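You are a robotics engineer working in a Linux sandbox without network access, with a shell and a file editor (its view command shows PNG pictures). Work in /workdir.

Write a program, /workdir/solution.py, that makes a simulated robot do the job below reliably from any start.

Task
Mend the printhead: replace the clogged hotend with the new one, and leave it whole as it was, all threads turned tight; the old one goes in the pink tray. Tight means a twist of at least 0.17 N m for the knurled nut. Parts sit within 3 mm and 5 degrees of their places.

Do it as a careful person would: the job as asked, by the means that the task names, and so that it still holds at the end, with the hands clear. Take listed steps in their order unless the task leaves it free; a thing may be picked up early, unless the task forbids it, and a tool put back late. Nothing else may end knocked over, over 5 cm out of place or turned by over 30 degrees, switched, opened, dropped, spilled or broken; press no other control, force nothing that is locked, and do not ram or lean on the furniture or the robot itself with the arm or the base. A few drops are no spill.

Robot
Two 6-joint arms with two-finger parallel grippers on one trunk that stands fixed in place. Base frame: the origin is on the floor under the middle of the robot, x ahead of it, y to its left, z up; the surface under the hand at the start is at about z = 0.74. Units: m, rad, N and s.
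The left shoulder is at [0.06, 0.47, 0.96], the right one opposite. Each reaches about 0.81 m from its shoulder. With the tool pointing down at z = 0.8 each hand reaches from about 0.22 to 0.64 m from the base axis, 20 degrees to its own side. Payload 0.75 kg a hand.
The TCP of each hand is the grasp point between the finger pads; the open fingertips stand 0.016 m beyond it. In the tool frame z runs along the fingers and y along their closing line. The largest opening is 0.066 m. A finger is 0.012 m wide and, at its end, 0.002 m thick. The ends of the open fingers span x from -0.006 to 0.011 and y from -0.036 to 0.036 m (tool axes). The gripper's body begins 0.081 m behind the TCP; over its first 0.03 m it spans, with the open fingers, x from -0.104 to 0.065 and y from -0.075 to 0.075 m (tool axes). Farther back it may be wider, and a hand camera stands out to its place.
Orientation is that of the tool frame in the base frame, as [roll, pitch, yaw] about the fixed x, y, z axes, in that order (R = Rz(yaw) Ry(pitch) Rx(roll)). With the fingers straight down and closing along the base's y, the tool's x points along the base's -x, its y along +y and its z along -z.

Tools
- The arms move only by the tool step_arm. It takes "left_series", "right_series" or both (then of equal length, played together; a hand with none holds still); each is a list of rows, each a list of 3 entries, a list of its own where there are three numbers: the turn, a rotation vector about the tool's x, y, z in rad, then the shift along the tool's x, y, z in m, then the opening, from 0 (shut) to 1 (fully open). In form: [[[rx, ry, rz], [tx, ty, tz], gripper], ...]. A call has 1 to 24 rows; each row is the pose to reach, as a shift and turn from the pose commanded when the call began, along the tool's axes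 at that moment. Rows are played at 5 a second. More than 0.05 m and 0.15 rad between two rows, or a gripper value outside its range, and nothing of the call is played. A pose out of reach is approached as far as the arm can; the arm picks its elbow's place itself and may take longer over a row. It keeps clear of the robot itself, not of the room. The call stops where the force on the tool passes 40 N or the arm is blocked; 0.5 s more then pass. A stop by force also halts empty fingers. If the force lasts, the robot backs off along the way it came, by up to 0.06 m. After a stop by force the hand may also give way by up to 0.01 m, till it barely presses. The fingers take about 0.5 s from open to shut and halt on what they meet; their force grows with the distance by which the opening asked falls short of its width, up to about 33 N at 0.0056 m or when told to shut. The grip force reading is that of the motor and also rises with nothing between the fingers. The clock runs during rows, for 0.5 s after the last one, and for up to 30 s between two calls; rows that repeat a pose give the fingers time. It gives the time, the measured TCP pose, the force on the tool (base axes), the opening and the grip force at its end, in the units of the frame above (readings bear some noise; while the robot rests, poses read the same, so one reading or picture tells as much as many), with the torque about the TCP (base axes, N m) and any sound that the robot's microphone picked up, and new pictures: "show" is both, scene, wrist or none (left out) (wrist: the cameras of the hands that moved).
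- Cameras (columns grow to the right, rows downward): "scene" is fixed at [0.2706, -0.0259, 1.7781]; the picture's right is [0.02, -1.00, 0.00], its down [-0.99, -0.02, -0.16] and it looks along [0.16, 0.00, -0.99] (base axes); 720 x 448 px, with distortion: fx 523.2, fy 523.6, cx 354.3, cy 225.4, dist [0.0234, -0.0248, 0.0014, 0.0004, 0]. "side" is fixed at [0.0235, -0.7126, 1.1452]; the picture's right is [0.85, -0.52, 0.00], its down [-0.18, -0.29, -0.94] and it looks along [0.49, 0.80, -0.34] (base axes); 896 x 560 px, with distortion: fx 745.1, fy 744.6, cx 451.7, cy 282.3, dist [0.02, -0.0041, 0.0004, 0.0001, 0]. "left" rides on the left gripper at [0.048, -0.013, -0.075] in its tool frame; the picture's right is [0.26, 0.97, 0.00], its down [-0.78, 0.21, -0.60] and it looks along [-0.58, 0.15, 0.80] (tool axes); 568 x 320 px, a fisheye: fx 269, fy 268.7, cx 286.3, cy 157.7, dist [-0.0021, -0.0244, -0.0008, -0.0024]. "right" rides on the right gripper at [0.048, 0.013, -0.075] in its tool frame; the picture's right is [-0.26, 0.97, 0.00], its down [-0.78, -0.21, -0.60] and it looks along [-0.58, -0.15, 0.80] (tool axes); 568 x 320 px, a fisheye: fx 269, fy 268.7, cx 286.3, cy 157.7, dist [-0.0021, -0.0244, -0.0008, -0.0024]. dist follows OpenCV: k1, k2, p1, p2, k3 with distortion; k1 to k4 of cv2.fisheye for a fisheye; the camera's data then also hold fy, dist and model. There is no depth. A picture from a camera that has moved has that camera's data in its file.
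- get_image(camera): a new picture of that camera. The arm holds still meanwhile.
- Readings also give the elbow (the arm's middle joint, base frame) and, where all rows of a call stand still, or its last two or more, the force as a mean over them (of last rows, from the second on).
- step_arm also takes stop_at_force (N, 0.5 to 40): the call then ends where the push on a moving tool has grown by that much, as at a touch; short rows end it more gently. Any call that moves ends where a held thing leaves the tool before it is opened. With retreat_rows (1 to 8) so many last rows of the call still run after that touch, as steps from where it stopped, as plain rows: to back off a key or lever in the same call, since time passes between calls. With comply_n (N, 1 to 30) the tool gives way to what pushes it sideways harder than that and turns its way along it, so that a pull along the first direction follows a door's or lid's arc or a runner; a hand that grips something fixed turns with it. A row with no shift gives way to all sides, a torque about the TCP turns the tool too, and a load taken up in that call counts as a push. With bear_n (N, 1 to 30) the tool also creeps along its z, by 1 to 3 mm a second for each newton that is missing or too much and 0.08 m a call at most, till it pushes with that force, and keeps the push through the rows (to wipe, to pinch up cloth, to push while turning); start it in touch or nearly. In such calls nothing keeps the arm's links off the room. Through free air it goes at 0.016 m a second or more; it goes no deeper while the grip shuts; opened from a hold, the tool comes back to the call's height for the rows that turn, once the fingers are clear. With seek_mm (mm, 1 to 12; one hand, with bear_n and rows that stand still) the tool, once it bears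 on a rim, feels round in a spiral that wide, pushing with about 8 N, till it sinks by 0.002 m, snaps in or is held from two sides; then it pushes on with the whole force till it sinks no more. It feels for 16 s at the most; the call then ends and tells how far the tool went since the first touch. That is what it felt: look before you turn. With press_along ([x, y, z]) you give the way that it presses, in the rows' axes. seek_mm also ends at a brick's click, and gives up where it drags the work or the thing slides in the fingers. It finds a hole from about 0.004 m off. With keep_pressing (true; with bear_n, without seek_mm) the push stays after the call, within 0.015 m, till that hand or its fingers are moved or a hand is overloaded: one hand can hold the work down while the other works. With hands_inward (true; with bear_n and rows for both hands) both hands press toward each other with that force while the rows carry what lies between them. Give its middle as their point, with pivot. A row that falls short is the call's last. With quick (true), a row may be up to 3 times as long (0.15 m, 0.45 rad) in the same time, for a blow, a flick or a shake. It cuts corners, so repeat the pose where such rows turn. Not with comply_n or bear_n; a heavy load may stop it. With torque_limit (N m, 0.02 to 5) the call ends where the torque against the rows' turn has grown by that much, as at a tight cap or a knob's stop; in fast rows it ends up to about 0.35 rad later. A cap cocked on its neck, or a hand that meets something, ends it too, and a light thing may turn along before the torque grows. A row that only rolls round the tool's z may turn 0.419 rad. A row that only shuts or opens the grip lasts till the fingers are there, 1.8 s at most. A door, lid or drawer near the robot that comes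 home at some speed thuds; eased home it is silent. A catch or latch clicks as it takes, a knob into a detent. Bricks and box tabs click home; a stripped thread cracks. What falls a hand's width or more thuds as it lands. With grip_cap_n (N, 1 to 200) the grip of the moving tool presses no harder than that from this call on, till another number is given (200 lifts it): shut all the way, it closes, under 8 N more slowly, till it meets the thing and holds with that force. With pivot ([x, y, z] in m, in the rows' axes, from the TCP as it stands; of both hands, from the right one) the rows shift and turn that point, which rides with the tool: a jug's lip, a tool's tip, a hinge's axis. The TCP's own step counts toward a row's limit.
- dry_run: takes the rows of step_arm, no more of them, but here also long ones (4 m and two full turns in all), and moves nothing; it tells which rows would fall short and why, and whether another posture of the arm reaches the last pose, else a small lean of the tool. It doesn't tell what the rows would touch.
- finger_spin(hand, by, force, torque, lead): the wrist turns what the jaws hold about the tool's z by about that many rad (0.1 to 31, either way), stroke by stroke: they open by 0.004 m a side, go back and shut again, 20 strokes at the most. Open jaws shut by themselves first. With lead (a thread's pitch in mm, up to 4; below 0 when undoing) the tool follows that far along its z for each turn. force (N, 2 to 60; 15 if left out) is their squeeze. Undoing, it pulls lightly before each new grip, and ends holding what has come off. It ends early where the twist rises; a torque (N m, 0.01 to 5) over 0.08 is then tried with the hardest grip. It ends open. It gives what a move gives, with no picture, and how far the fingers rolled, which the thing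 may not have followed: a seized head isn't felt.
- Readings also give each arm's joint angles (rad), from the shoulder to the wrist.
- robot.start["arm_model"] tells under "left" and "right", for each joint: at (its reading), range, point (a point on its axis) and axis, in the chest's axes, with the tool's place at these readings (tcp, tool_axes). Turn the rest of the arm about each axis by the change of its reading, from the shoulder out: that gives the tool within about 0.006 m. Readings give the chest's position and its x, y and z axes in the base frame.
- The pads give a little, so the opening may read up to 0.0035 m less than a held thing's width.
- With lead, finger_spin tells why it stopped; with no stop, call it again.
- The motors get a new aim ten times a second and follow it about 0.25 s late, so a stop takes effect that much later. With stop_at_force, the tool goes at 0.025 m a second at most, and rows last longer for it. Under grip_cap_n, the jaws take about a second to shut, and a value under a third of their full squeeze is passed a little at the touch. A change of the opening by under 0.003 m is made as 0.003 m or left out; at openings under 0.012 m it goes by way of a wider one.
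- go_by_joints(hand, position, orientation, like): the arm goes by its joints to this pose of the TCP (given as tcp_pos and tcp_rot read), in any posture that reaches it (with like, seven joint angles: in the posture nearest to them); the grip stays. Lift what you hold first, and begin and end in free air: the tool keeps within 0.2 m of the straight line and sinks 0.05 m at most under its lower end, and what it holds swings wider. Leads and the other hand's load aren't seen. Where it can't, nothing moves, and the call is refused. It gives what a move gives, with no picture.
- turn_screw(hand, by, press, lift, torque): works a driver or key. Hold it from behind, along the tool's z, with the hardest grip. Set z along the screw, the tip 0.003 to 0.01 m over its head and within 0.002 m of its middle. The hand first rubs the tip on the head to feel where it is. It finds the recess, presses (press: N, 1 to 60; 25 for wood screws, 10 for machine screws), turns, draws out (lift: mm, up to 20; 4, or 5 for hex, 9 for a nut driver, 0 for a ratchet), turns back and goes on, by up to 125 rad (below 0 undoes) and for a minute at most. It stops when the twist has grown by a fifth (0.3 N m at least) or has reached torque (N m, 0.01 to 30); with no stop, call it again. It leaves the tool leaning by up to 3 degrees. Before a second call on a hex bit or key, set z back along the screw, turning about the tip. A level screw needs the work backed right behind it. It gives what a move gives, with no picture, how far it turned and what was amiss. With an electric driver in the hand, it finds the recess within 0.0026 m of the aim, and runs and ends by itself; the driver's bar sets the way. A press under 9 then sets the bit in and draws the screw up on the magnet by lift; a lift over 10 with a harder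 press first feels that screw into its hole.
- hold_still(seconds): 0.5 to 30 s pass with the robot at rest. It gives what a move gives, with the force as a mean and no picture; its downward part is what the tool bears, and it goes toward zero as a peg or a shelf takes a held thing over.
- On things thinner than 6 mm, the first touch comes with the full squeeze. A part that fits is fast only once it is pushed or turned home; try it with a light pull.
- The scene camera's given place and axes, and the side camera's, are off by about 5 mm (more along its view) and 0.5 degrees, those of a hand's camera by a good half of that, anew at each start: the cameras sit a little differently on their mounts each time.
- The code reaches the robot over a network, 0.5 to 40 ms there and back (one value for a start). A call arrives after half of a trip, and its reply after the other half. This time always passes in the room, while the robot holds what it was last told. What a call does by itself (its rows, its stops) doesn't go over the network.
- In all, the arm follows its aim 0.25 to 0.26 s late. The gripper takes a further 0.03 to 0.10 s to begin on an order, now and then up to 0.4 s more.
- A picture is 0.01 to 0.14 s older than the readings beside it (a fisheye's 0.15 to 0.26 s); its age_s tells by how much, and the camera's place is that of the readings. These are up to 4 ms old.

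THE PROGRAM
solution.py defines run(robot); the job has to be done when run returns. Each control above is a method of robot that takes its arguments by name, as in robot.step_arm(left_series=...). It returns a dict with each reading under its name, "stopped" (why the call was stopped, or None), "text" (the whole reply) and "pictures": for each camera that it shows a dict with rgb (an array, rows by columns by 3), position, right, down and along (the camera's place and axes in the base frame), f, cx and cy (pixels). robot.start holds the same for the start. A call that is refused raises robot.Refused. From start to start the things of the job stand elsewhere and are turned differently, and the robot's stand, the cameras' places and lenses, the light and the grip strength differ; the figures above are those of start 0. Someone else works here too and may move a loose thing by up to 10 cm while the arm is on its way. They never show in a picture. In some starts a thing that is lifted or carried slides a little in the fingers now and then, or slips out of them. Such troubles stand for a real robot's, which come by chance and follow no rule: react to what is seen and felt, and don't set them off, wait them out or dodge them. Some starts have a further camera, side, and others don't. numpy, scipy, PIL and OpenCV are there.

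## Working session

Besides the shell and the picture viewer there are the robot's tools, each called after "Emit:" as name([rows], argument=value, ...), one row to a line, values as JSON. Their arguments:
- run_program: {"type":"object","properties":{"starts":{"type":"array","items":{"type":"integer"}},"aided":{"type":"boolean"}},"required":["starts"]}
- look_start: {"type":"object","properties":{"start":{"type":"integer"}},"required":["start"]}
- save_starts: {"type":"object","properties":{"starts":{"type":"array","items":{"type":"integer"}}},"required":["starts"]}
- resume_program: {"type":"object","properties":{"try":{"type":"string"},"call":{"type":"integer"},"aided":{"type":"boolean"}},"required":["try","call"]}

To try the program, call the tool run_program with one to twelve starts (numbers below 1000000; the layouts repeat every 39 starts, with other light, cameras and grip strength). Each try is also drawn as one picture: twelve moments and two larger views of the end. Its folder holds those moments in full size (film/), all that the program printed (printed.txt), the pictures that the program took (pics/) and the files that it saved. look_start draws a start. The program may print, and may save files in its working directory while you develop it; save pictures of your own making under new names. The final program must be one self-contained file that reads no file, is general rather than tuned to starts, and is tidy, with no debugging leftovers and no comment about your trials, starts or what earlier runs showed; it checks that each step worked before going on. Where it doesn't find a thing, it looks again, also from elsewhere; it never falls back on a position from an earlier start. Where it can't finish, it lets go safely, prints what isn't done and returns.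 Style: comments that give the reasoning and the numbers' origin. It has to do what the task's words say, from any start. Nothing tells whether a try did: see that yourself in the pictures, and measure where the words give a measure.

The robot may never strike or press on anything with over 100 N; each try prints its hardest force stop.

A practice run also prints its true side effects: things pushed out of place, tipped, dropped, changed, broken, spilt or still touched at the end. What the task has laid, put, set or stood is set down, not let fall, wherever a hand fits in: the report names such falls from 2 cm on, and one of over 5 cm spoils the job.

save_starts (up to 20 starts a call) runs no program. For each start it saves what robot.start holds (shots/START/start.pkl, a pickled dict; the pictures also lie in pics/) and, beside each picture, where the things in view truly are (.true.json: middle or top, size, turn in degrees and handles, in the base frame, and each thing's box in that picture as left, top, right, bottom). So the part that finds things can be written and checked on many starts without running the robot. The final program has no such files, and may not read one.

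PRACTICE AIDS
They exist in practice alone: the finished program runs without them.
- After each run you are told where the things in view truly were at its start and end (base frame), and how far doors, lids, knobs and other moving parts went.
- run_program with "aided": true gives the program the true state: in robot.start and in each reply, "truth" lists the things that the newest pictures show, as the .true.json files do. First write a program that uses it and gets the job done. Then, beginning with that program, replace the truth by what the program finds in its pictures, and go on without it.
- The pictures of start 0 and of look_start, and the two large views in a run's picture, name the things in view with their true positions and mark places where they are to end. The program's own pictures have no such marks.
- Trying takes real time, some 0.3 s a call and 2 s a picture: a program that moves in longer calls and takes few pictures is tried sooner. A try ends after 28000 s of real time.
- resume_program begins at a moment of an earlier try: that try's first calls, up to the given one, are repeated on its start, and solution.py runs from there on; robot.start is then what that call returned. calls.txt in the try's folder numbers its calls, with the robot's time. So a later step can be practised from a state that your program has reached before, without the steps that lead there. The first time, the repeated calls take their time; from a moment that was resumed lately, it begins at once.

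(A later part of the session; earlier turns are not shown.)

```bash
cd /workdir; ls; ls dev; cat dev/mk; cat dev/geom.py
```

```text
crop.py
dev
pics
runs
shots
solution.py
start0
v
PA.pkl
PH.pkl
an1.py
an2.py
an3.py
an4.py
an5.py
an6.py
arm.py
base.py
e1.py
e2.py
e3.py
e4.py
e5.py
e6.py
e7.py
e8.py
e9.py
f1.py
f2.py
f3.py
f4.py
f5.py
f6.py
f7.py
geom.py
kin.py
m1.py
mk
model0.py
plot.py
rec.py
show.py
t1.py
track.py
util.py
xp.py
#!/bin/sh
cd /workdir; cat dev/geom.py dev/track.py dev/arm.py dev/rec.py dev/model0.py dev/xp.py dev/$1.py > solution.py
import numpy as np
import cv2
from scipy.spatial.transform import Rotation as Rot
from scipy.spatial import ConvexHull

inv = np.linalg.inv
norm = np.linalg.norm
rad, deg = np.radians, np.degrees


def pose(p=(0, 0, 0), rv=(0, 0, 0)):
    """4x4 pose from a place and a rotation vector."""
    T = np.eye(4)
    T[:3, :3] = Rot.from_rotvec(rv).as_matrix()
    T[:3, 3] = p
    return T


def flat(x, y, z=0., yaw=0.):
    return pose((x, y, z), (0, 0, yaw))


def twist(T):
    """Shift and rotation vector of a pose as six numbers."""
    return np.r_[T[:3, 3], Rot.from_matrix(T[:3, :3]).as_rotvec()]


def untwist(x):
    return pose(x[:3], x[3:])


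def apply(T, X):
    return np.asarray(X, float) @ T[:3, :3].T + T[:3, 3]


def unit(v):
    return v / np.maximum(norm(v, axis=-1, keepdims=True), 1e-12)


class Picture:
    """A camera picture with its lens, and its read pose in the base frame (mm)."""

    def __init__(self, d):
        self.rgb = np.asarray(d['rgb'])
        self.h, self.w = self.rgb.shape[:2]
        self.f = np.array([d['f'], d.get('fy', d['f'])])
        self.c = np.array([d['cx'], d['cy']])
        self.k = np.r_[d.get('dist', ()), np.zeros(5)][:5]
        self.fisheye = d.get('model') == 'fisheye'
        self.read = pose(np.array(d['position']) * 1000)
        self.read[:3, :3] = Rot.from_matrix(np.array([d['right'], d['down'], d['along']]).T).as_matrix()
        self.smooth = cv2.GaussianBlur(self.rgb.astype(np.float32), (0, 0), 0.7)

    def project(self, X):
        k = self.k
        if self.fisheye:
            r = np.maximum(np.hypot(X[..., 0], X[..., 1]), 1e-9)
            a = np.minimum(np.arctan2(r, X[..., 2]), 1.5)
            s = a * a
            xy = X[..., :2] * (a * (1 + s * (k[0] + s * (k[1] + s * (k[2] + s * k[3])))) / r)[..., None]
        else:
            z = np.maximum(X[..., 2], 1e-6)
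            x, y = np.clip(X[..., 0] / z, -1.3, 1.3), np.clip(X[..., 1] / z, -1.3, 1.3)
            s = x * x + y * y
            g = 1 + s * (k[0] + s * (k[1] + s * k[4]))
            xy = np.stack([x * g + 2 * k[2] * x * y + k[3] * (s + 2 * x * x),
                           y * g + 2 * k[3] * x * y + k[2] * (s + 2 * y * y)], -1)
        return xy * self.f + self.c

    def rays(self, px):
        """Unit rays (camera axes) through pixels."""
        px = np.asarray(px, float)
        xy = (px - self.c) / self.f
        k = self.k
        if self.fisheye:
            r = np.maximum(norm(xy, axis=-1), 1e-9)
            a = r.copy()
            for _ in range(8):
                s = np.minimum(a, 1.35) ** 2
                a = r / (1 + s * (k[0] + s * (k[1] + s * (k[2] + s * k[3]))))
            return np.concatenate([xy * (np.sin(a) / r)[..., None], np.cos(a)[..., None]], -1)
        X = np.concatenate([xy, np.ones(xy.shape[:-1] + (1,))], -1)
        for _ in range(5):
            X[..., :2] += (px - self.project(X)) / self.f
        return unit(X)

    def inside(self, px, margin=3):
        ok = (px[..., 0] > margin) & (px[..., 0] < self.w - 1 - margin)
        ok &= (px[..., 1] > margin) & (px[..., 1] < self.h - 1 - margin)
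        # The fisheye's picture circle darkens from about 1 rad off its axis.
        return ok & (norm((px - self.c) / self.f, axis=-1) < 1.0) if self.fisheye else ok

    def colours(self, px):
        """Colours at an (n, m, 2) array of pixels."""
        px = px.astype(np.float32)
        return cv2.remap(self.smooth, px[..., 0], px[..., 1], cv2.INTER_LINEAR, borderMode=cv2.BORDER_REPLICATE)


class Solid:
    """A convex prism: a polygon (counter-clockwise) drawn out from z0 to z1, then placed."""

    def __init__(self, polygon, z0, z1, colour, place=None, top=None, edges=True):
        low = np.c_[polygon, np.full(len(polygon), z0)]
        high = np.c_[polygon if top is None else top, np.full(len(low), z1)]
        if place is not None:
            low, high = apply(place, low), apply(place, high)
        low1, high1 = np.roll(low, -1, 0), np.roll(high, -1, 0)
        side = unit(np.cross(low1 - low, high - low))
        up = np.tile((np.eye(4) if place is None else place)[:3, 2], (len(low), 1))
        self.normals = np.vstack([side, up[:1], -up[:1]])
        self.offsets = np.sum(self.normals * np.vstack([low, high[:1], low[:1]]), 1)
        self.colour = colour
        self.corners = np.vstack([low, high])
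        # An edge: its ends and the normals of the two faces that meet in it.
        self.edges = np.stack([np.vstack([low, high, low]), np.vstack([low1, high1, high]),
                               np.vstack([side, side, side]), np.vstack([-up, up, np.roll(side, 1, 0)])], 1)
        if not edges:
            self.edges = self.edges[:0]


def rect(x0, x1, y0, y1, r=0.):
    if not r:
        return np.array([(x0, y0), (x1, y0), (x1, y1), (x0, y1)], float)
    centres = [(x1 - r, y1 - r), (x0 + r, y1 - r), (x0 + r, y0 + r), (x1 - r, y0 + r)]
    return np.array([(x + r * np.cos(a), y + r * np.sin(a))
                     for i, (x, y) in enumerate(centres) for a in rad(90 * i + np.array([0, 30, 60, 90]))])


def ring(x, y, r, n=12):
    a = (np.arange(n) + .5) * 2 * np.pi / n
    return np.c_[x + r * np.cos(a), y + r * np.sin(a)] if n > 16 else np.c_[
        x + r * (1 + 3.3 / n ** 2) * np.cos(a), y + r * (1 + 3.3 / n ** 2) * np.sin(a)]


def box(x0, x1, y0, y1, z0, z1, colour, r=0., **more):
    return Solid(rect(x0, x1, y0, y1, r), z0, z1, colour, **more)


def rod(x, y, r, z0, z1, colour, n=12, **more):
    return Solid(ring(x, y, r, n), z0, z1, colour, **more)


class Shape:
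    """A rigid thing made of solids, with points strewn along its edges."""

    def __init__(self, solids, spacing=1.5, counts=None):
        self.solids = solids
        self.normals = np.vstack([s.normals for s in solids]).astype(np.float32)
        self.offsets = np.concatenate([s.offsets for s in solids]).astype(np.float32)
        self.first = np.cumsum([0] + [len(s.offsets) for s in solids])[:-1]
        self.colours = np.array([s.colour for s in solids], float)
        self.corners = np.vstack([s.corners for s in solids])
        self.centre = (self.corners.max(0) + self.corners.min(0)) / 2
        self.radius = norm(self.corners - self.centre, axis=1).max()
        edges = np.vstack([s.edges for s in solids])
        length = norm(edges[:, 1] - edges[:, 0], axis=1)
        self.counts = np.round(length / spacing + .2).astype(int) if counts is None else counts
        share = np.concatenate([(np.arange(n) + .5) / max(n, 1) for n in self.counts] + [[]])
        self.owner = np.repeat(np.repeat(np.arange(len(solids)), [len(s.edges) for s in solids]), self.counts)
        edges = np.repeat(edges, self.counts, 0)
        self.points = edges[:, 0] + share[:, None] * (edges[:, 1] - edges[:, 0])
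        self.tangents = unit(edges[:, 1] - edges[:, 0])
        self.faces = edges[:, 2:]

    def cast(self, T, rays):
        """Distance along each camera ray to the shape at pose T (camera axes), and the solid hit."""
        origin = inv(T)[:3, 3]
        rays = rays @ T[:3, :3]
        dist, which = np.full(len(rays), np.inf), np.zeros(len(rays), int)
        to = self.centre - origin
        near = np.flatnonzero(to @ to - (rays @ to) ** 2 < self.radius ** 2)
        gap = (self.offsets - self.normals @ origin).astype(np.float32)[:, None]
        for i in range(0, len(near), 1000):
            k = near[i:i + 1000]
            slope = self.normals @ rays[k].T.astype(np.float32) + np.float32(1e-12)
            t = gap / slope
            enter = np.maximum.reduceat(np.where(slope < 0, t, np.float32(-1e9)), self.first)
            leave = np.minimum.reduceat(np.where(slope > 0, t, np.float32(1e9)), self.first)
            enter[(enter > leave) | (enter < 0)] = np.inf
            dist[k], which[k] = enter.min(0), enter.argmin(0)
        return dist, which


def cast(scene, rays):
    """First hit of camera rays in a scene, a list of (shape, pose): distance, colour, scene index."""
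    dist, colour, index = np.full(len(rays), np.inf), np.full((len(rays), 3), np.nan), np.full(len(rays), -1)
    for i, (shape, T) in enumerate(scene):
        d, which = shape.cast(T, rays)
        closer = d < dist
        dist[closer], colour[closer], index[closer] = d[closer], shape.colours[which[closer]], i
    return dist, colour, index
```

```bash
cd /workdir; cat dev/track.py; cat dev/arm.py
```

```text
class Edges:
    """The edge points of one thing of a scene that the picture should show, and how they look."""

    def __init__(self, pic, scene, index, most=900):
        shape, T = scene[index]
        self.pic, self.shape = pic, shape
        X = apply(T, shape.points)
        front = np.einsum('nfk,nk->nf', shape.faces @ T[:3, :3].T, X) < 0
        px = pic.project(X)
        # Only outlines count: one face seen, the other turned away; or the rim of a thin marking.
        k = np.flatnonzero((front[:, 0] != front[:, 1]) | (front.all(1) & (np.sum(shape.faces[:, 0] * shape.faces[:, 1], 1) < .5)))
        k = k[pic.inside(px[k]) & (X[k, 2] > 5)]
        if len(k) > 3 * most:
            k = k[np.linspace(0, len(k) - 1, 3 * most).astype(int)]
        k = k[cast(scene, unit(X[k]))[0] > norm(X[k], axis=1) - .8]
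        along = unit(pic.project(X[k] + .2 * shape.tangents[k] @ T[:3, :3].T) - px[k])
        across = np.c_[-along[:, 1], along[:, 0]]
        _, a, ia = cast(scene, pic.rays(px[k] - 1.5 * across))
        _, b, ib = cast(scene, pic.rays(px[k] + 1.5 * across))
        own = shape.colours[shape.owner[k]]
        ok = (norm(np.nan_to_num(b - a), axis=1) > 28) & ((ia == index) & (a == own).all(1) | (ib == index) & (b == own).all(1))
        self.k, self.across, self.before, self.after = k[ok], across[ok], a[ok], b[ok]
        self.X = shape.points[self.k]

    def search(self, T, reach):
        """Look across each edge for its step in colour; gives the pixels found and their weights."""
        px = self.pic.project(apply(T, self.X))
        if not len(px):
            return px, np.zeros(0)
        steps = np.arange(-reach - 2.5, reach + 2.6, .5)
        along = np.c_[self.across[:, 1], -self.across[:, 0]]
        line = px[:, None] + steps[None, :, None] * self.across[:, None]
        seen = np.sqrt(sum(self.pic.colours(line + s * along[:, None]) for s in (-1, 0, 1)) / 3 + 10)
        want = np.sqrt(self.after + 10) - np.sqrt(self.before + 10)
        step = seen[:, 4:] - seen[:, :-4]
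        score = np.einsum('nsc,nc->ns', step, unit(want))
        # Both sides have to be of about the right hue, however bright the light on them is.
        hue = unit(seen)
        wrong = (norm(hue[:, :-8] - unit(np.sqrt(self.before + 10))[:, None], axis=2)
                 + norm(hue[:, 8:] - unit(np.sqrt(self.after + 10))[:, None], axis=2))
        mid = score[:, 2:-2]
        peak = (mid >= score[:, 1:-3]) & (mid > score[:, 3:-1])
        offset = steps[4:-4]
        merit = (np.minimum(mid, .5 * norm(want, axis=1)[:, None]) * peak * np.exp(-(wrong / .17) ** 2 / 2)
                 * np.exp(-(offset / (.8 * reach + 1)) ** 2 / 2))
        best = merit.argmax(1)
        rows = np.arange(len(best))
        a, b, c = (score[rows, best + i] for i in (1, 2, 3))
        shift = offset[best] + .5 * np.clip((a - c) / (2 * np.minimum(a + c - 2 * b, -1e-6)), -.5, .5)
        weight = np.clip((merit[rows, best] - .2) / .6, 0, 1)
        return px + shift[:, None] * self.across, weight


def align(pic, scene, index, sigma, prior=None, reaches=(12, 8, 5, 3, 2), about=None):
    """Move one thing of a scene until its edges lie on the picture's.

    sigma is how far (mm, rad, in the axes of the thing's frame `about`) the prior pose may be off.
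    Gives the pose in the camera's axes, the share of edge points that were found there, their
    number, and the pose's covariance.
    """
    scene = list(scene)
    shape, T = scene[index]
    A = np.eye(4) if about is None else about
    prior = T if prior is None else prior
    trust = np.diag(1 / np.asarray(sigma, float) ** 2) if np.ndim(sigma) == 1 else inv(sigma)
    info, edges = trust, None
    for n, reach in enumerate(reaches):
        if edges is None or moved > 1.5:
            scene[index] = (shape, T)
            edges, drawn = Edges(pic, scene, index), T
        if len(edges.X) < 8:
            return Fit(prior, 0., 0, inv(trust))
        found, weight = edges.search(T, reach)
        local = apply(inv(A), edges.X)
        for scale in (reach * .6, reach * .35, max(reach * .2, .6)):
            F = T @ A
            X = apply(F, local)
            px = pic.project(X)
            slope = np.stack([np.sum((pic.project(X + .05 * F[:3, i]) - px) * edges.across, 1) for i in range(3)], 1) / .05
            J = np.hstack([slope, np.cross(local, slope)])
            miss = np.sum((found - px) * edges.across, 1)
            # Neighbouring points share their errors, so each counts as if it were off by 1.5 px.
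            w = weight / (1 + (miss / scale) ** 2) ** 2 / max(1.5, scale) ** 2
            info = J.T @ (J * w[:, None]) + trust
            T = F @ untwist(np.linalg.solve(info, J.T @ (w * miss) + trust @ twist(inv(F) @ prior @ A))) @ inv(A)
        moved = np.percentile(norm(pic.project(apply(T, edges.X)) - pic.project(apply(drawn, edges.X)), axis=1), 90)
    good = (weight > .2) & (np.abs(miss) < 1.2)
    return Fit(T, good.mean(), int(good.sum()), inv(info))


class Fit:
    def __init__(self, T, share, count, cov):
        self.T, self.share, self.count, self.cov = T, share, count, cov


JOINTS = [0, 1, 3, 4, 5, 6]     # the third reading is a joint that this arm doesn't have
WIDEST = 66.                    # largest opening
TIP = 16.                       # fingertips beyond the TCP


def upright(yaw):
    """Tool pointing down; at yaw 0 the fingers close along y and the camera is on the -x side."""
    return flat(0, 0, 0, yaw) @ np.diag([-1., 1., -1., 1.])


class Arm:
    """One arm in the terms of its own readings (base frame, mm)."""

    def __init__(self, robot, side):
        self.robot, self.side = robot, side
        start = robot.start
        model = start['arm_model'][side]
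        axes, chest = np.array(start['chest axes']), np.array(start['chest position'])
        self.at = np.array(model['at'])[JOINTS]
        self.limits = np.array(model['range'])[JOINTS]
        self.points = (np.array(model['point'])[JOINTS] @ axes + chest) * 1000
        self.axes = unit(np.array(model['axis'])[JOINTS] @ axes)
        self.home = pose((np.array(model['tcp']) @ axes + chest) * 1000)
        self.home[:3, :3] = Rot.from_matrix((np.array(model['tool_axes']) @ axes).T).as_matrix()
        self.wrist = apply(inv(self.home), self.points[4])
        self.note(start)
        self.command = self.read.copy()
        self.grip = min(self.opening / WIDEST, 1.)
        # Friction holds each joint short of its command by `play`, whichever way it comes, and
        # the arm's weight by `sag`. First guesses (degrees); both are learnt from every free move.
        self.play = rad([.16, .8, .6, .25, .5, .3])
        self.sag = rad([0., -.6, .2, 0., -.3, 0.])

    def note(self, reply):
        side = self.side
        self.reply = reply
        self.read = pose(np.array(reply[side + '_tcp_pos']) * 1000)
        self.read[:3, :3] = Rot.from_euler('xyz', reply[side + '_tcp_rot']).as_matrix()
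        self.q = self.solve(self.read, np.array(reply[side + '_joint angles'])[JOINTS])
        self.opening = reply[side + '_opening'] * 1000
        self.force = np.array(reply[side + '_ft_force'])

    def forward(self, q):
        """Tool pose at these joint angles, and its Jacobian."""
        T, axes, points = np.eye(4), [], []
        for axis, point, R in zip(self.axes, self.points, Rot.from_rotvec(self.axes * (q - self.at)[:, None]).as_matrix()):
            axes.append(T[:3, :3] @ axis)
            points.append(apply(T, point))
            E = np.eye(4)
            E[:3, :3], E[:3, 3] = R, point - R @ point
            T = T @ E
        T = T @ self.home
        return T, np.hstack([np.cross(axes, T[:3, 3] - points), np.array(axes) * 200]).T

    def solve(self, T, q):
        """Joint angles near q for a tool pose."""
        q = np.array(q, float)
        for _ in range(25):
            F, J = self.forward(q)
            miss = np.r_[T[:3, 3] - F[:3, 3], 200 * Rot.from_matrix(T[:3, :3] @ F[:3, :3].T).as_rotvec()]
            if norm(miss) < .02:
                break
            q += np.clip(np.linalg.solve(J.T @ J + 4 * np.eye(6), J.T @ miss), -.3, .3)
        return q

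    def stretch(self, T):
        """Distance from the shoulder to the wrist at a tool pose; the straight arm spans 606."""
        return norm(apply(T, self.wrist) - self.points[1])

    def roll_to(self, T):
        """The turn about the tool's z that leads to T within the last joint's range, and that joint's angle then."""
        D = self.read[:3, :3].T @ T[:3, :3]
        roll = np.arctan2(D[1, 0] - D[0, 1], D[0, 0] + D[1, 1])
        q = self.solve(T @ flat(0, 0, 0, -roll), self.q)
        sense = np.sign(self.axes[5] @ self.home[:3, 2])
        end = (q[5] + sense * roll + np.pi) % (2 * np.pi) - np.pi
        return (end - q[5]) * sense, end

    def line(self, A, B, step, roll=None):
        """Poses from A to B, no more than `step` and 0.12 rad apart."""
        D = inv(A) @ B
        if roll is None:
            roll = np.arctan2(D[1, 0] - D[0, 1], D[0, 0] + D[1, 1])
        swing = twist(D @ flat(0, 0, 0, -roll))[3:]
        n = int(np.ceil(max(norm(D[:3, 3]) / step, (abs(roll) + norm(swing)) / .12, 1)))
        return [A @ pose(D[:3, 3] * s, swing * s) @ flat(0, 0, 0, roll * s) for s in np.arange(1, n + 1) / n]

    def send(self, poses, grip=None, **options):
        """Play commanded poses; gives the last reply."""
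        if grip is not None:
            self.grip = float(np.clip(grip / WIDEST, 0, 1))
        poses = [T for A, B in zip([self.command] + poses, poses)
                 for T in (self.line(A, B, 45) if (norm(twist(inv(A) @ B).reshape(2, 3), axis=1) > (48, .14)).any() else [B])]
        while poses:
            now, poses = poses[:24], poses[24:]
            steps = [twist(inv(self.command) @ T) for T in now]
            rows = [[x[3:].tolist(), (x[:3] / 1000).tolist(), self.grip] for x in steps]
            self.note(self.robot.step_arm(**{self.side + '_series': rows}, **options))
            self.command = now[-1]
            if self.reply['stopped'] or 'out of reach' in self.reply['text']:
                self.command = self.read.copy()
                break
        return self.reply

    def follow(self, poses, grip=None, rest=1, free=True, **options):
        """Bring the readings along these poses: each joint is commanded ahead by its play and sag."""
        q, ahead = self.q, self.solve(self.command, self.q) - self.q
        path = [q]
        for T in poses:
            path.append(self.solve(T, path[-1]))
        commands, way = [], np.zeros(6)
        for T, q in zip(poses, path[1:]):
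            moving = np.abs(q - path[0]) > rad(.04)
            if not commands:
                turning = path[0].copy()
            moving = np.abs(q - turning) > rad(.04)
            way = np.where(moving, np.sign(q - turning), way)
            turning = np.where(moving, q, turning)
            ahead = np.where(way != 0, self.sag + way * self.play, np.clip(ahead, self.sag - .8 * self.play, self.sag + .8 * self.play))
            commands.append(self.forward(q + ahead)[0] @ inv(self.forward(q)[0]) @ T)
        self.send(commands + commands[-1:] * rest, grip, **options)
        if free and not self.reply['stopped']:
            slid = (way != 0) & (np.sign(self.q - path[0]) == way) & (np.abs(self.q - path[0]) > rad(.12))
            miss = np.clip(np.where(slid, path[-1] - self.q, 0), -rad(1), rad(1))
            self.sag += .4 * miss
            self.play = np.clip(self.play + .2 * miss * way, rad(.05), rad(2))
        return self.reply

    def move(self, T, step=30., **more):
        return self.follow(self.line(self.read, T, step, self.roll_to(T)[0]), **more)
```

```bash
cd /workdir; cat dev/m1.py; cat dev/xp.py; cat dev/rec.py; cat dev/util.py
```

```text
exec(open('/workdir/dev/util.py').read())
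BOARD=(135,150,160);GREEN=(50,105,70);DARK=(70,70,75);WHITE=(195,197,188);BLACK=(35,35,38);YELLOW=(175,140,35);STEEL=(150,150,155);WOOD=(195,170,120);RED=(150,35,35);BRASS=(150,110,40);BLUE=(35,95,190);FING=(45,45,45)
SHADE=(45,45,48);RIM=(92,92,98);SOOT=(45,35,28);ORANGE=(180,85,45)
GROUND=Shape([box(-370,370,-150,150,-9,0,BOARD),box(-900,900,-200,900,-40,-9,WOOD,edges=False)],6)
def octagon(x0,x1,y0,y1,c):
    return np.array([(x0+c,y0),(x1-c,y0),(x1,y0+c),(x1,y1-c),(x1-c,y1),(x0+c,y1),(x0,y1-c),(x0,y0+c)],float)
def bevelled(x0,x1,y0,y1,z0,z1,c,colour,both=False):
    wide,small=octagon(x0,x1,y0,y1,c),octagon(x0+c,x1-c,y0+c,y1-c,c/10)
    s=[Solid(wide,z0+c*both,z1-c,colour),Solid(wide,z1-c,z1,colour,top=small)]
    return s+[Solid(small,z0,z0+c,colour,top=wide)]*both
def rim(u,v,a,b,t,z0,z1):
    walls=[(u-a,u+a,v-b,v-b+t),(u-a,u+a,v+b-t,v+b),(u-a,u-a+t,v-b+t,v+b-t),(u+a-t,u+a,v-b+t,v+b-t)]
    return [box(*w,z0,z1-.1,SHADE) for w in walls]+[box(*w,z1-.1,z1,RIM) for w in walls]
def pin(u,v,r,z0,z1,c,rt):
    return [rod(u,v,r,z0,z1-c,STEEL),Solid(ring(u,v,r),z1-c,z1,STEEL,top=ring(u,v,rt))]
def fingers(o):
    out=[]
    for s in (-1,1):
        def fr(a,b,za,zb,**k):
            A,B=[rect(x0,x1,*sorted((s*(y0+o/2),s*(y1+o/2)))) for x0,x1,y0,y1 in (a,b)]
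            return Solid(A,za,zb,FING,top=B,**k)
        out+=[fr((-20.3,19.3,5.45,24.6),(-1.6,8.3,.47,1.95),-38,16),fr((-31.4,0,8.4,22),(-20.3,0,5.45,22),-70,-38),
           Solid(ring(19.2,50.7,8.64,18),*sorted((s*6.5,s*26)),FING,place=pose((0,s*o/2,0),(-np.pi/2,0,0))),
           fr((-32,36,10,27),(-18,16,6,24),-85,-36,edges=False),fr((10,38,9,27),(10,26.8,6.5,26),-85,-50.7,edges=False)]
    return Shape(out)
PH=dict(gz=8,gc=1,bw=63.5,b0=-57.5,b1=28,bc=2,sx=54.6,sy=-50.3,sr=2.8,mw=21,m0=35,m1=77,mz=32,mc=1.5,mh=15.7,mr=1.9,
  pa=13.5,pb=15.5,pv=0,pt=2,pz=31,su=56,sa=5,sb=18,st=2,sz=35,tu=34,hr=4.6,tr=3,tz=66,tc=2,tt=2,qu=24,qv=-43,qr=4.3,nr=2.5,nz=57,nc=2,nt=1.6)
def head(p):
    globals().update(p)
    s=bevelled(-75,75,-75,85,0,gz,gc,GREEN)+bevelled(-bw,bw,b0,b1,gz,28,bc,DARK)
    s+=[box(-mw,mw,m0,m1,gz,mz-4,BLACK)]+bevelled(-mw,mw,m0,m1,mz-4,mz,mc,(125,125,130))
    s+=[rod(i*mh,(m0+m1)/2+j*mh,mr,mz,mz+.2,BLACK,8) for i in (-1,1) for j in (-1,1)]
    s+=rim(0,pv,pa,pb,pt,28,pz)
    for i in (-1,1):
        s+=[rod(i*sx,sy,sr,28,28.5,STEEL),rod(i*tu,0,hr,28,44,BRASS),rod(i*qu,qv,qr,28,44,DARK)]+rim(i*su,0,sa,sb,st,28,sz)+pin(i*tu,0,tr,44,tz,tc,tt)+pin(i*qu,qv,nr,44,nz,nc,nt)
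    return s
log=loadlog(16)
MT=None
def view(i,log=log):
    global MT
    d=log[i][3];pic=Picture(d['pictures']['left'])
    if MT is None:MT=untwist([-1.3,1.7,-.3,0,0,0])@inv(tcp(log[0][3]))@Picture(log[0][3]['pictures']['left']).read
    return dict(pic=pic,poses={'h':inv(d['here']@d['M'])},items=[('head','h')],extra=[(GROUND,'h'),(fingers(d['opening']),inv(MT))],i=i,d=d)
def showv(V,build,P,s=1.2,n=2,crop=None):
    sh={k:Shape(v) for k,v in build(P).items()};ims=[]
    for v in V:
        scene=[(sh[n_],v['poses'][k]) for n_,k in v['items']]+[(x,v['poses'][T] if isinstance(T,str) else T) for x,T in v['extra']]
        ims.append(draw(v['pic'],scene,s,range(len(v['items'])),crop))
    sheet(ims,n)
PP=dict(hw=11,hl=13,ft=.9,nk=1.8,k0=-24.3,k1=-41,kw=9.3,kh=6.5,kc=2.6,ku=0,kz=8,zr=3.5,z1=-44.8,zc=2.7,
  bl=44,bb=9,bh=4,bu=34,ur=12.4,uh=3.3,dl=35,db=17,dz=5,dh=3.5,du=27,fw=15,fs=11.5,fr=2.07,fh=5.24,fc=1,fz=16,
  cl=61,cb=21,cc=1,cs=29,ci=55,cg=8,sl=12.9,sp=7.55,sw=1.07,t0=53.5,t1=58.5,tb=15)
ALONG=pose((0,0,8),(np.pi/2,0,0))   # z of the solid runs toward -v
def hotend(p,fin=(170,170,170),gap=(70,70,72),sock=BLUE):
    globals().update(p)
    s=[box(-hw,hw,v-ft,v+ft,0,16,fin) for v in np.linspace(-hl+ft,hl-ft,8)]+[box(-hw+.6,hw-.6,-hl+1,hl-1,.3,15.7,gap,edges=False)]
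    s+=[rod(0,0,nk,hl,-k0,STEEL,place=ALONG),rod(0,0,zr,-k1,-z1,BRASS,place=ALONG),Solid(ring(0,0,zc),-z1,49,BRASS,top=ring(0,0,.5),place=ALONG)]
    return s+bevelled(ku-kw,ku+kw,k1,k0,kz-kh,kz+kh,kc,sock,True)
def bar(p):
    globals().update(p);return [box(-bl,bl,-bb,bb,0,9,RED)]+[rod(i*bu,0,bh,9,9.05,BLACK) for i in (-1,1)]
def nut(p):
    globals().update(p);return [rod(0,0,ur,0,15,BRASS,24),rod(0,0,uh,15,15.05,BLACK)]
def duct(p):
    globals().update(p)
    return [box(-dl,dl,-db,db,0,dz,YELLOW),Solid(octagon(-fw,fw,-fw,fw,fc),dz,fz,(50,50,52)),rod(0,0,fh,fz,fz+.1,STEEL,16)]+[rod(i*fs,j*fs,fr,fz,fz+.2,STEEL,8) for i in (-1,1) for j in (-1,1)]+[rod(i*du,0,dh,dz,dz+.05,DARK) for i in (-1,1)]
def cover(p):
    globals().update(p)
    s=bevelled(-cl,cl,-cb,cb,cs,47,cc,WHITE)+[box(i*sp-sw,i*sp+sw,-sl,sl,47,47.05,BLACK) for i in range(-4,5)]
    for i in (-1,1):s+=[box(*sorted((i*ci,i*cl)),-cb,cb,cg,cs,WHITE),box(*sorted((i*t0,i*t1)),-tb,tb,0,cg,WHITE)]
    return s
H8=truehead(8)
def true_in_cam(v,name,dz,off=0,k=0):
    t=[t for t in v['d']['truth'] if t['name']==name][k];return flat(*(np.array(t['centre'])*1e3-[0,0,dz]),rad(t['yaw']))@flat(0,off)

P0.update(gz=6.8,bw=63.2,b0=-57.3,b1=27.8,bz=26.9,br=2.5,sx=54.6,sy=-50.3,sr=2.8,mw=20.8,m0=35.2,m1=76.3,mz=31.1,mh=15.7,mr=1.9,sl=12.9,sp=7.55,sw=1.07,dz=49.3,fw=15,fs=11.5,fr=2.07,hr=5.24)
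ALL=head(P0);BASE=ALL[:10];COVER=ALL[10:22];DUCT=ALL[22:]
class X(Arm):
    def init(s,H):
        s.H=H;s.Re=np.eye(3);s.pe=np.zeros(3);s.M=pose([48.2,-13 if s.side=='left' else 13,-74.4]);s.M[:3,:3]=(inv(s.read)@Picture(s.robot.start['pictures'][s.side]).read)[:3,:3];s.static=Shape(ALL)
    def here(s):
        T=s.read.copy();T[:3,:3]=s.Re@T[:3,:3];T[:3,3]+=s.pe;return inv(s.H)@T
    def toread(s,T):
        T=s.H@T;T[:3,:3]=s.Re.T@T[:3,:3];T[:3,3]-=s.pe;return T
    def look(s,tag='',fit=True):
        s.robot.tag=tag;d=s.robot.get_image(camera=s.side);s.robot.tag='';pic=Picture(d['pictures'][s.side]);T=inv(s.here()@s.M)
        if fit:
            f=align(pic,[(s.static,T),(GROUND,T)],0,[4]*3+[.04]*3,about=s.here())
            if f.count>150:
                true=s.H@inv(f.T)@inv(s.M);s.Re=true[:3,:3]@s.read[:3,:3].T;s.pe=true[:3,3]-s.read[:3,3]
            print('look',tag,'%.2f'%f.share,f.count,'pe',s.pe,'Re',deg(Rot.from_matrix(s.Re).as_rotvec()),'at',s.here()[:3,3])
        d['here']=s.here();d['M']=s.M;d['opening']=s.opening
    def go(s,p,yaw,n=1,tilt=0,**k):
        T=pose(p)@upright(rad(yaw+90))@pose(rv=(0,rad(tilt),0))
        for i in range(n):
            s.move(s.toread(T),**k);x=twist(inv(T)@s.here());print('go',s.robot.n,p,yaw,'miss',s.here()[:3,3]-T[:3,3],deg(x[3:]),'F',s.force,'open %.1f'%s.opening,s.reply['stopped'] or '')
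    def grab(s,w):
        s.send([s.command]*2,w);print('grip',s.opening,s.reply[s.side+'_gripper_force'])
def setup(robot,H=None):
    robot=Rec(robot)
    if H is None:
        t=truth(robot.start,'print head kit board');H=flat(t['centre'][0]*1e3,t['centre'][1]*1e3,749,rad(t['yaw']))
    L=X(robot,'left');R=X(robot,'right');L.init(H);R.init(H);return robot,L,R
def lean(p,az,tilt,roll):
    "tip at p, tool coming from azimuth az (deg, head frame), tilt from vertical; roll 0: camera underneath"
    return pose(p)@flat(0,0,0,rad(az))@pose(rv=(0,rad(tilt),0))@np.diag([1.,-1,-1,1])@flat(0,0,0,rad(roll))@pose((0,0,-16))
def goT(s,T,n=1,**k):
    for i in range(n):
        s.move(s.toread(T),**k);x=twist(inv(T)@s.here());print('go',s.side,s.robot.n,T[:3,3],'miss',s.here()[:3,3]-T[:3,3],deg(x[3:]),'F',s.force,'open %.1f'%s.opening,s.reply['stopped'] or '')
KJ=np.array([200,200,200,45,45,12.])
def push(s,F,at=(0,0,16),n=5,C0=None):
    "command offset for a force F (base axes) at a point of the tool"
    T,J=s.forward(s.q);r=T[:3,:3]@np.array(at,float)/1e3;tau=J.T@np.r_[np.array(F)/1e3,np.cross(r,F)/200]
    dq=tau/KJ;dq=dq+s.sag+s.play*np.clip(dq/rad(.5),-1,1)
    C=s.forward(s.q+dq)[0]@inv(T)@s.read
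    s.send(s.line(s.command,C,5)+[C]);tau2=s.forward(s.q)[1].T@np.r_[s.force/1e3,np.array(s.reply[s.side+'_wrist_torque'])/200]
    print('push',s.robot.n,F,'dq',deg(s.solve(s.command,s.q)-s.q),'tau',tau2,'want',tau,'F',s.force,s.reply[s.side+'_wrist_torque'],'tip',apply(s.here(),at))
def resumed(robot,run,call,start):
    import glob
    log=pickle.load(open(glob.glob('/workdir/runs/%03d_*/log.pkl'%run)[0],'rb'));s0=pickle.load(open('/workdir/shots/%d/start.pkl'%start,'rb'))
    print('resume keys',[k for k in robot.start if not k.startswith(('left','right'))])
    now=robot.start;robot=Rec(robot);robot.start=s0
    import json
    t=[t for t in json.load(open('/workdir/shots/%d/pics/000_scene.true.json'%start))['things'] if t['name']=='print head kit board'][0];H=flat(t['centre'][0]*1e3,t['centre'][1]*1e3,749,rad(t['yaw']))
    L=X(robot,'left');R=X(robot,'right');L.init(H);R.init(H)
    robot.log=log[:call+1];robot.n=call
    for A in (L,R):
        for nm,tag,k,d in log[1:call+1]:
            if 'left_tcp_pos' in d:A.note(d)
            if 'cmd' in d:A.command=d['cmd'].get(A.side,A.command)
            r=k.get(A.side+'_series')
            if r:
                A.command=A.command@pose(np.array(r[-1][1])*1e3,r[-1][0]);A.grip=r[-1][2]
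                if d['stopped'] or 'out of reach' in d['text']:A.command=A.read.copy()
            if k.get('hand')==A.side:A.command=A.read.copy()
            if 'here' in d and A.side in d['pictures']:
                T=A.H@d['here'];A.Re=T[:3,:3]@A.read[:3,:3].T;A.pe=T[:3,3]-A.read[:3,3]
        A.play=rad([.12,.8,.5,.15,.25,.15]);A.sag=rad([0.05,-.5,.3,0,-.3,0])
    return robot,L,R
def spin(s,**k):
    s.note(s.robot.finger_spin(hand=s.side,**k));s.command=s.read.copy();s.grip=min(1,s.opening/66)
    print('spin',s.robot.n,k,'at',s.here()[:3,3],'q6',deg(s.q[5]),'F',s.force,'open',s.opening,s.reply[s.side+'_gripper_force'],'t',s.reply['t'],s.reply['stopped'])
def tr(s,*names):
    for t in s.robot.log[-1][3].get('truth',[]):
        if t['name'] in names:print('   true',t['name'],apply(inv(s.H),np.array(t['centre'])*1e3),t['size'],t['yaw'],t['tilt'])
def roll(s,a,rise=0,grip=None,**k):
    n=int(np.ceil(abs(a)/rad(22)));C=s.command
    if grip is not None:s.grip=grip/66
    rows=[[[0,0,a*i/n],[0,0,0],s.grip] for i in list(range(1,n+1))+[n]]
    s.note(s.robot.step_arm(**{s.side+'_series':rows},**k));s.command=C@flat(0,0,0,a)
    if s.reply['stopped']:s.command=s.read.copy()
    print('roll',s.robot.n,'%.0f'%deg(a),'at',s.here()[:3,3],'q6 %.1f'%deg(s.q[5]),'lag %.1f'%deg(twist(inv(s.read)@s.command)[5]),'F',s.force,s.reply[s.side+'_wrist_torque'],'open %.1f'%s.opening,s.reply['t'],s.reply['stopped'] or '')
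def yawnow(s):
    T=s.here();return deg(np.arctan2(-T[1,0],-T[0,0]))-90


import pickle, time, traceback
class Rec:
    def __init__(s,robot):
        s.r=robot;s.start=robot.start;s.Refused=robot.Refused;s.log=[('start','',{},robot.start)];s.tag='';s.n=0
    def __getattr__(s,name):
        def f(**k):
            d=getattr(s.r,name)(**k);s.n+=1;s.log.append((name,s.tag,k,d))
            ex=[l for l in d['text'].split('\n') if not l.startswith(('left_','right_','t:','chest','left joints','right joints','taken'))]
            if ex:print('   [%d %s]'%(s.n,name),' | '.join(ex))
            return d
        return f
    def save(s):pickle.dump(s.log,open('log.pkl','wb'))
np.set_printoptions(precision=1,suppress=True,linewidth=200)
def truth(d,name):
    for t in d['truth']:
        if t['name']==name:return t
import sys,pickle,json,glob,time
sys.path.insert(0,'/workdir/dev')
for f in ('geom','track'):exec(open('/workdir/dev/%s.py'%f).read())
np.set_printoptions(precision=2,suppress=True,linewidth=200)
def loadlog(r):return pickle.load(open(glob.glob('/workdir/runs/%03d_*/log.pkl'%r)[0],'rb'))
def tcp(d,side='left'):
    T=pose(np.array(d[side+'_tcp_pos'])*1e3);T[:3,:3]=Rot.from_euler('xyz',d[side+'_tcp_rot']).as_matrix();return T
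def truehead(s):
    for t in json.load(open('/workdir/shots/%d/pics/000_scene.true.json'%s))['things']:
        if t['name']=='print head kit board':return flat(t['centre'][0]*1e3,t['centre'][1]*1e3,749,rad(t['yaw']))
def draw(pic,scene,s=2,which=None,crop=None,all=False):
    im=cv2.resize(pic.rgb[:,:,::-1],None,fx=s,fy=s,interpolation=cv2.INTER_CUBIC)
    for i in (range(len(scene)) if which is None else which):
        if not len(scene[i][0].points):continue
        if all:
            X=apply(scene[i][1],scene[i][0].points);k=cast(scene,unit(X))[0]>norm(X,axis=1)-.5;px=pic.project(X[k]);w=np.ones(len(px));f=px
        else:
            e=Edges(pic,scene,i);px=pic.project(apply(scene[i][1],e.X));f,w=e.search(scene[i][1],2)
        for p,q,ww in zip(px,f,w):
            cv2.circle(im,tuple(np.round(((p+.5)*s-.5)*8).astype(int)),7,(0,255,0) if ww>.2 and norm(p-q)<1.2 else (255,0,255),-1,cv2.LINE_AA,3)
    if crop:im=im[int(crop[1]*s):int(crop[3]*s),int(crop[0]*s):int(crop[2]*s)]
    return im
def sheet(l,n,out='/workdir/v/a.png'):
    l=list(l)+[np.zeros_like(l[0])]*(-len(l)%n)
    cv2.imwrite(out,np.vstack([np.hstack(l[i:i+n]) for i in range(0,len(l),n)]))
from scipy.optimize import least_squares
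def bundle(build,P,free,views,reaches=(6,4,3,2),verbose=True,psig=3.):
    """build(P)->{name:solids}; views: list of dict(pic, poses={key:T}, items=[(name,key,offset or None)], extra=[(shape,T or key)])"""
    P=dict(P);P00=dict(P)
    for reach in reaches:
        sh={k:Shape(v,getattr(build,'spacing',{}).get(k,1.5)) for k,v in build(P).items()};dX={k:[] for k in sh}
        for f in free:
            Q=dict(P);Q[f]+=.05;b=build(Q)
            for k in sh:dX[k].append((Shape(b[k],counts=sh[k].counts).points-sh[k].points)/.05)
        dX={k:np.array(v).reshape(len(free),len(sh[k].points),3) for k,v in dX.items()}
        Hs=np.eye(len(free))/psig**2;g=np.array([P00[f]-P[f] for f in free])/psig**2;back=[];res=[]
        for v in views:
            pic=v['pic'];keys=list(v['poses']);nk=6*len(keys)
            scene=[(sh[n],v['poses'][k]) for n,k in v['items']]+[(s,v['poses'][T] if isinstance(T,str) else T) for s,T in v.get('extra',[])]
            Js=[];ms=[];ws=[]
            for i,(n,k) in enumerate(v['items']):
                T=scene[i][1];e=Edges(pic,scene,i,3000)
                if not len(e.X):continue
                found,w=e.search(T,reach);X=apply(T,e.X);px=pic.project(X)
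                sl=np.stack([np.sum((pic.project(X+.05*T[:3,j])-px)*e.across,1) for j in range(3)],1)/.05
                Jp=np.zeros((len(X),nk));o=6*keys.index(k);Jp[:,o:o+6]=np.hstack([sl,np.cross(e.X,sl)])
                Js.append(np.hstack([Jp,np.einsum('fnk,nk->nf',dX[n][:,e.k],sl)]));m=np.sum((found-px)*e.across,1);ms.append(m)
                ws.append(w/(1+(m/(reach*.45))**2)**2);res.append(m[w>.2])
            J=np.vstack(Js);m=np.concatenate(ms);w=np.concatenate(ws)
            A=J.T@(J*w[:,None]);b=J.T@(w*m);A[:nk,:nk]+=np.diag(np.tile([1/25]*3+[1/.05**2]*3,len(keys)))
            Ai=inv(A[:nk,:nk]);Hs+=A[nk:,nk:]-A[nk:,:nk]@Ai@A[:nk,nk:];g+=b[nk:]-A[nk:,:nk]@Ai@b[:nk];back.append((Ai,A[:nk,nk:],b[:nk],keys))
        dp=np.linalg.solve(Hs,g) if free else np.zeros(0)
        for f,x in zip(free,dp):P[f]+=x
        for v,(Ai,B,b,keys) in zip(views,back):
            x=Ai@(b-B@dp)
            for i,k in enumerate(keys):v['poses'][k]=v['poses'][k]@untwist(x[6*i:6*i+6])
        res=np.concatenate(res)
        if verbose:print('reach',reach,'n',len(res),'med',np.median(np.abs(res)))
    if verbose and free:print(', '.join('%s=%.2f(%.2f)'%(f,P[f],s) for f,s in zip(free,np.sqrt(np.diag(inv(Hs))))))
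    return P
```

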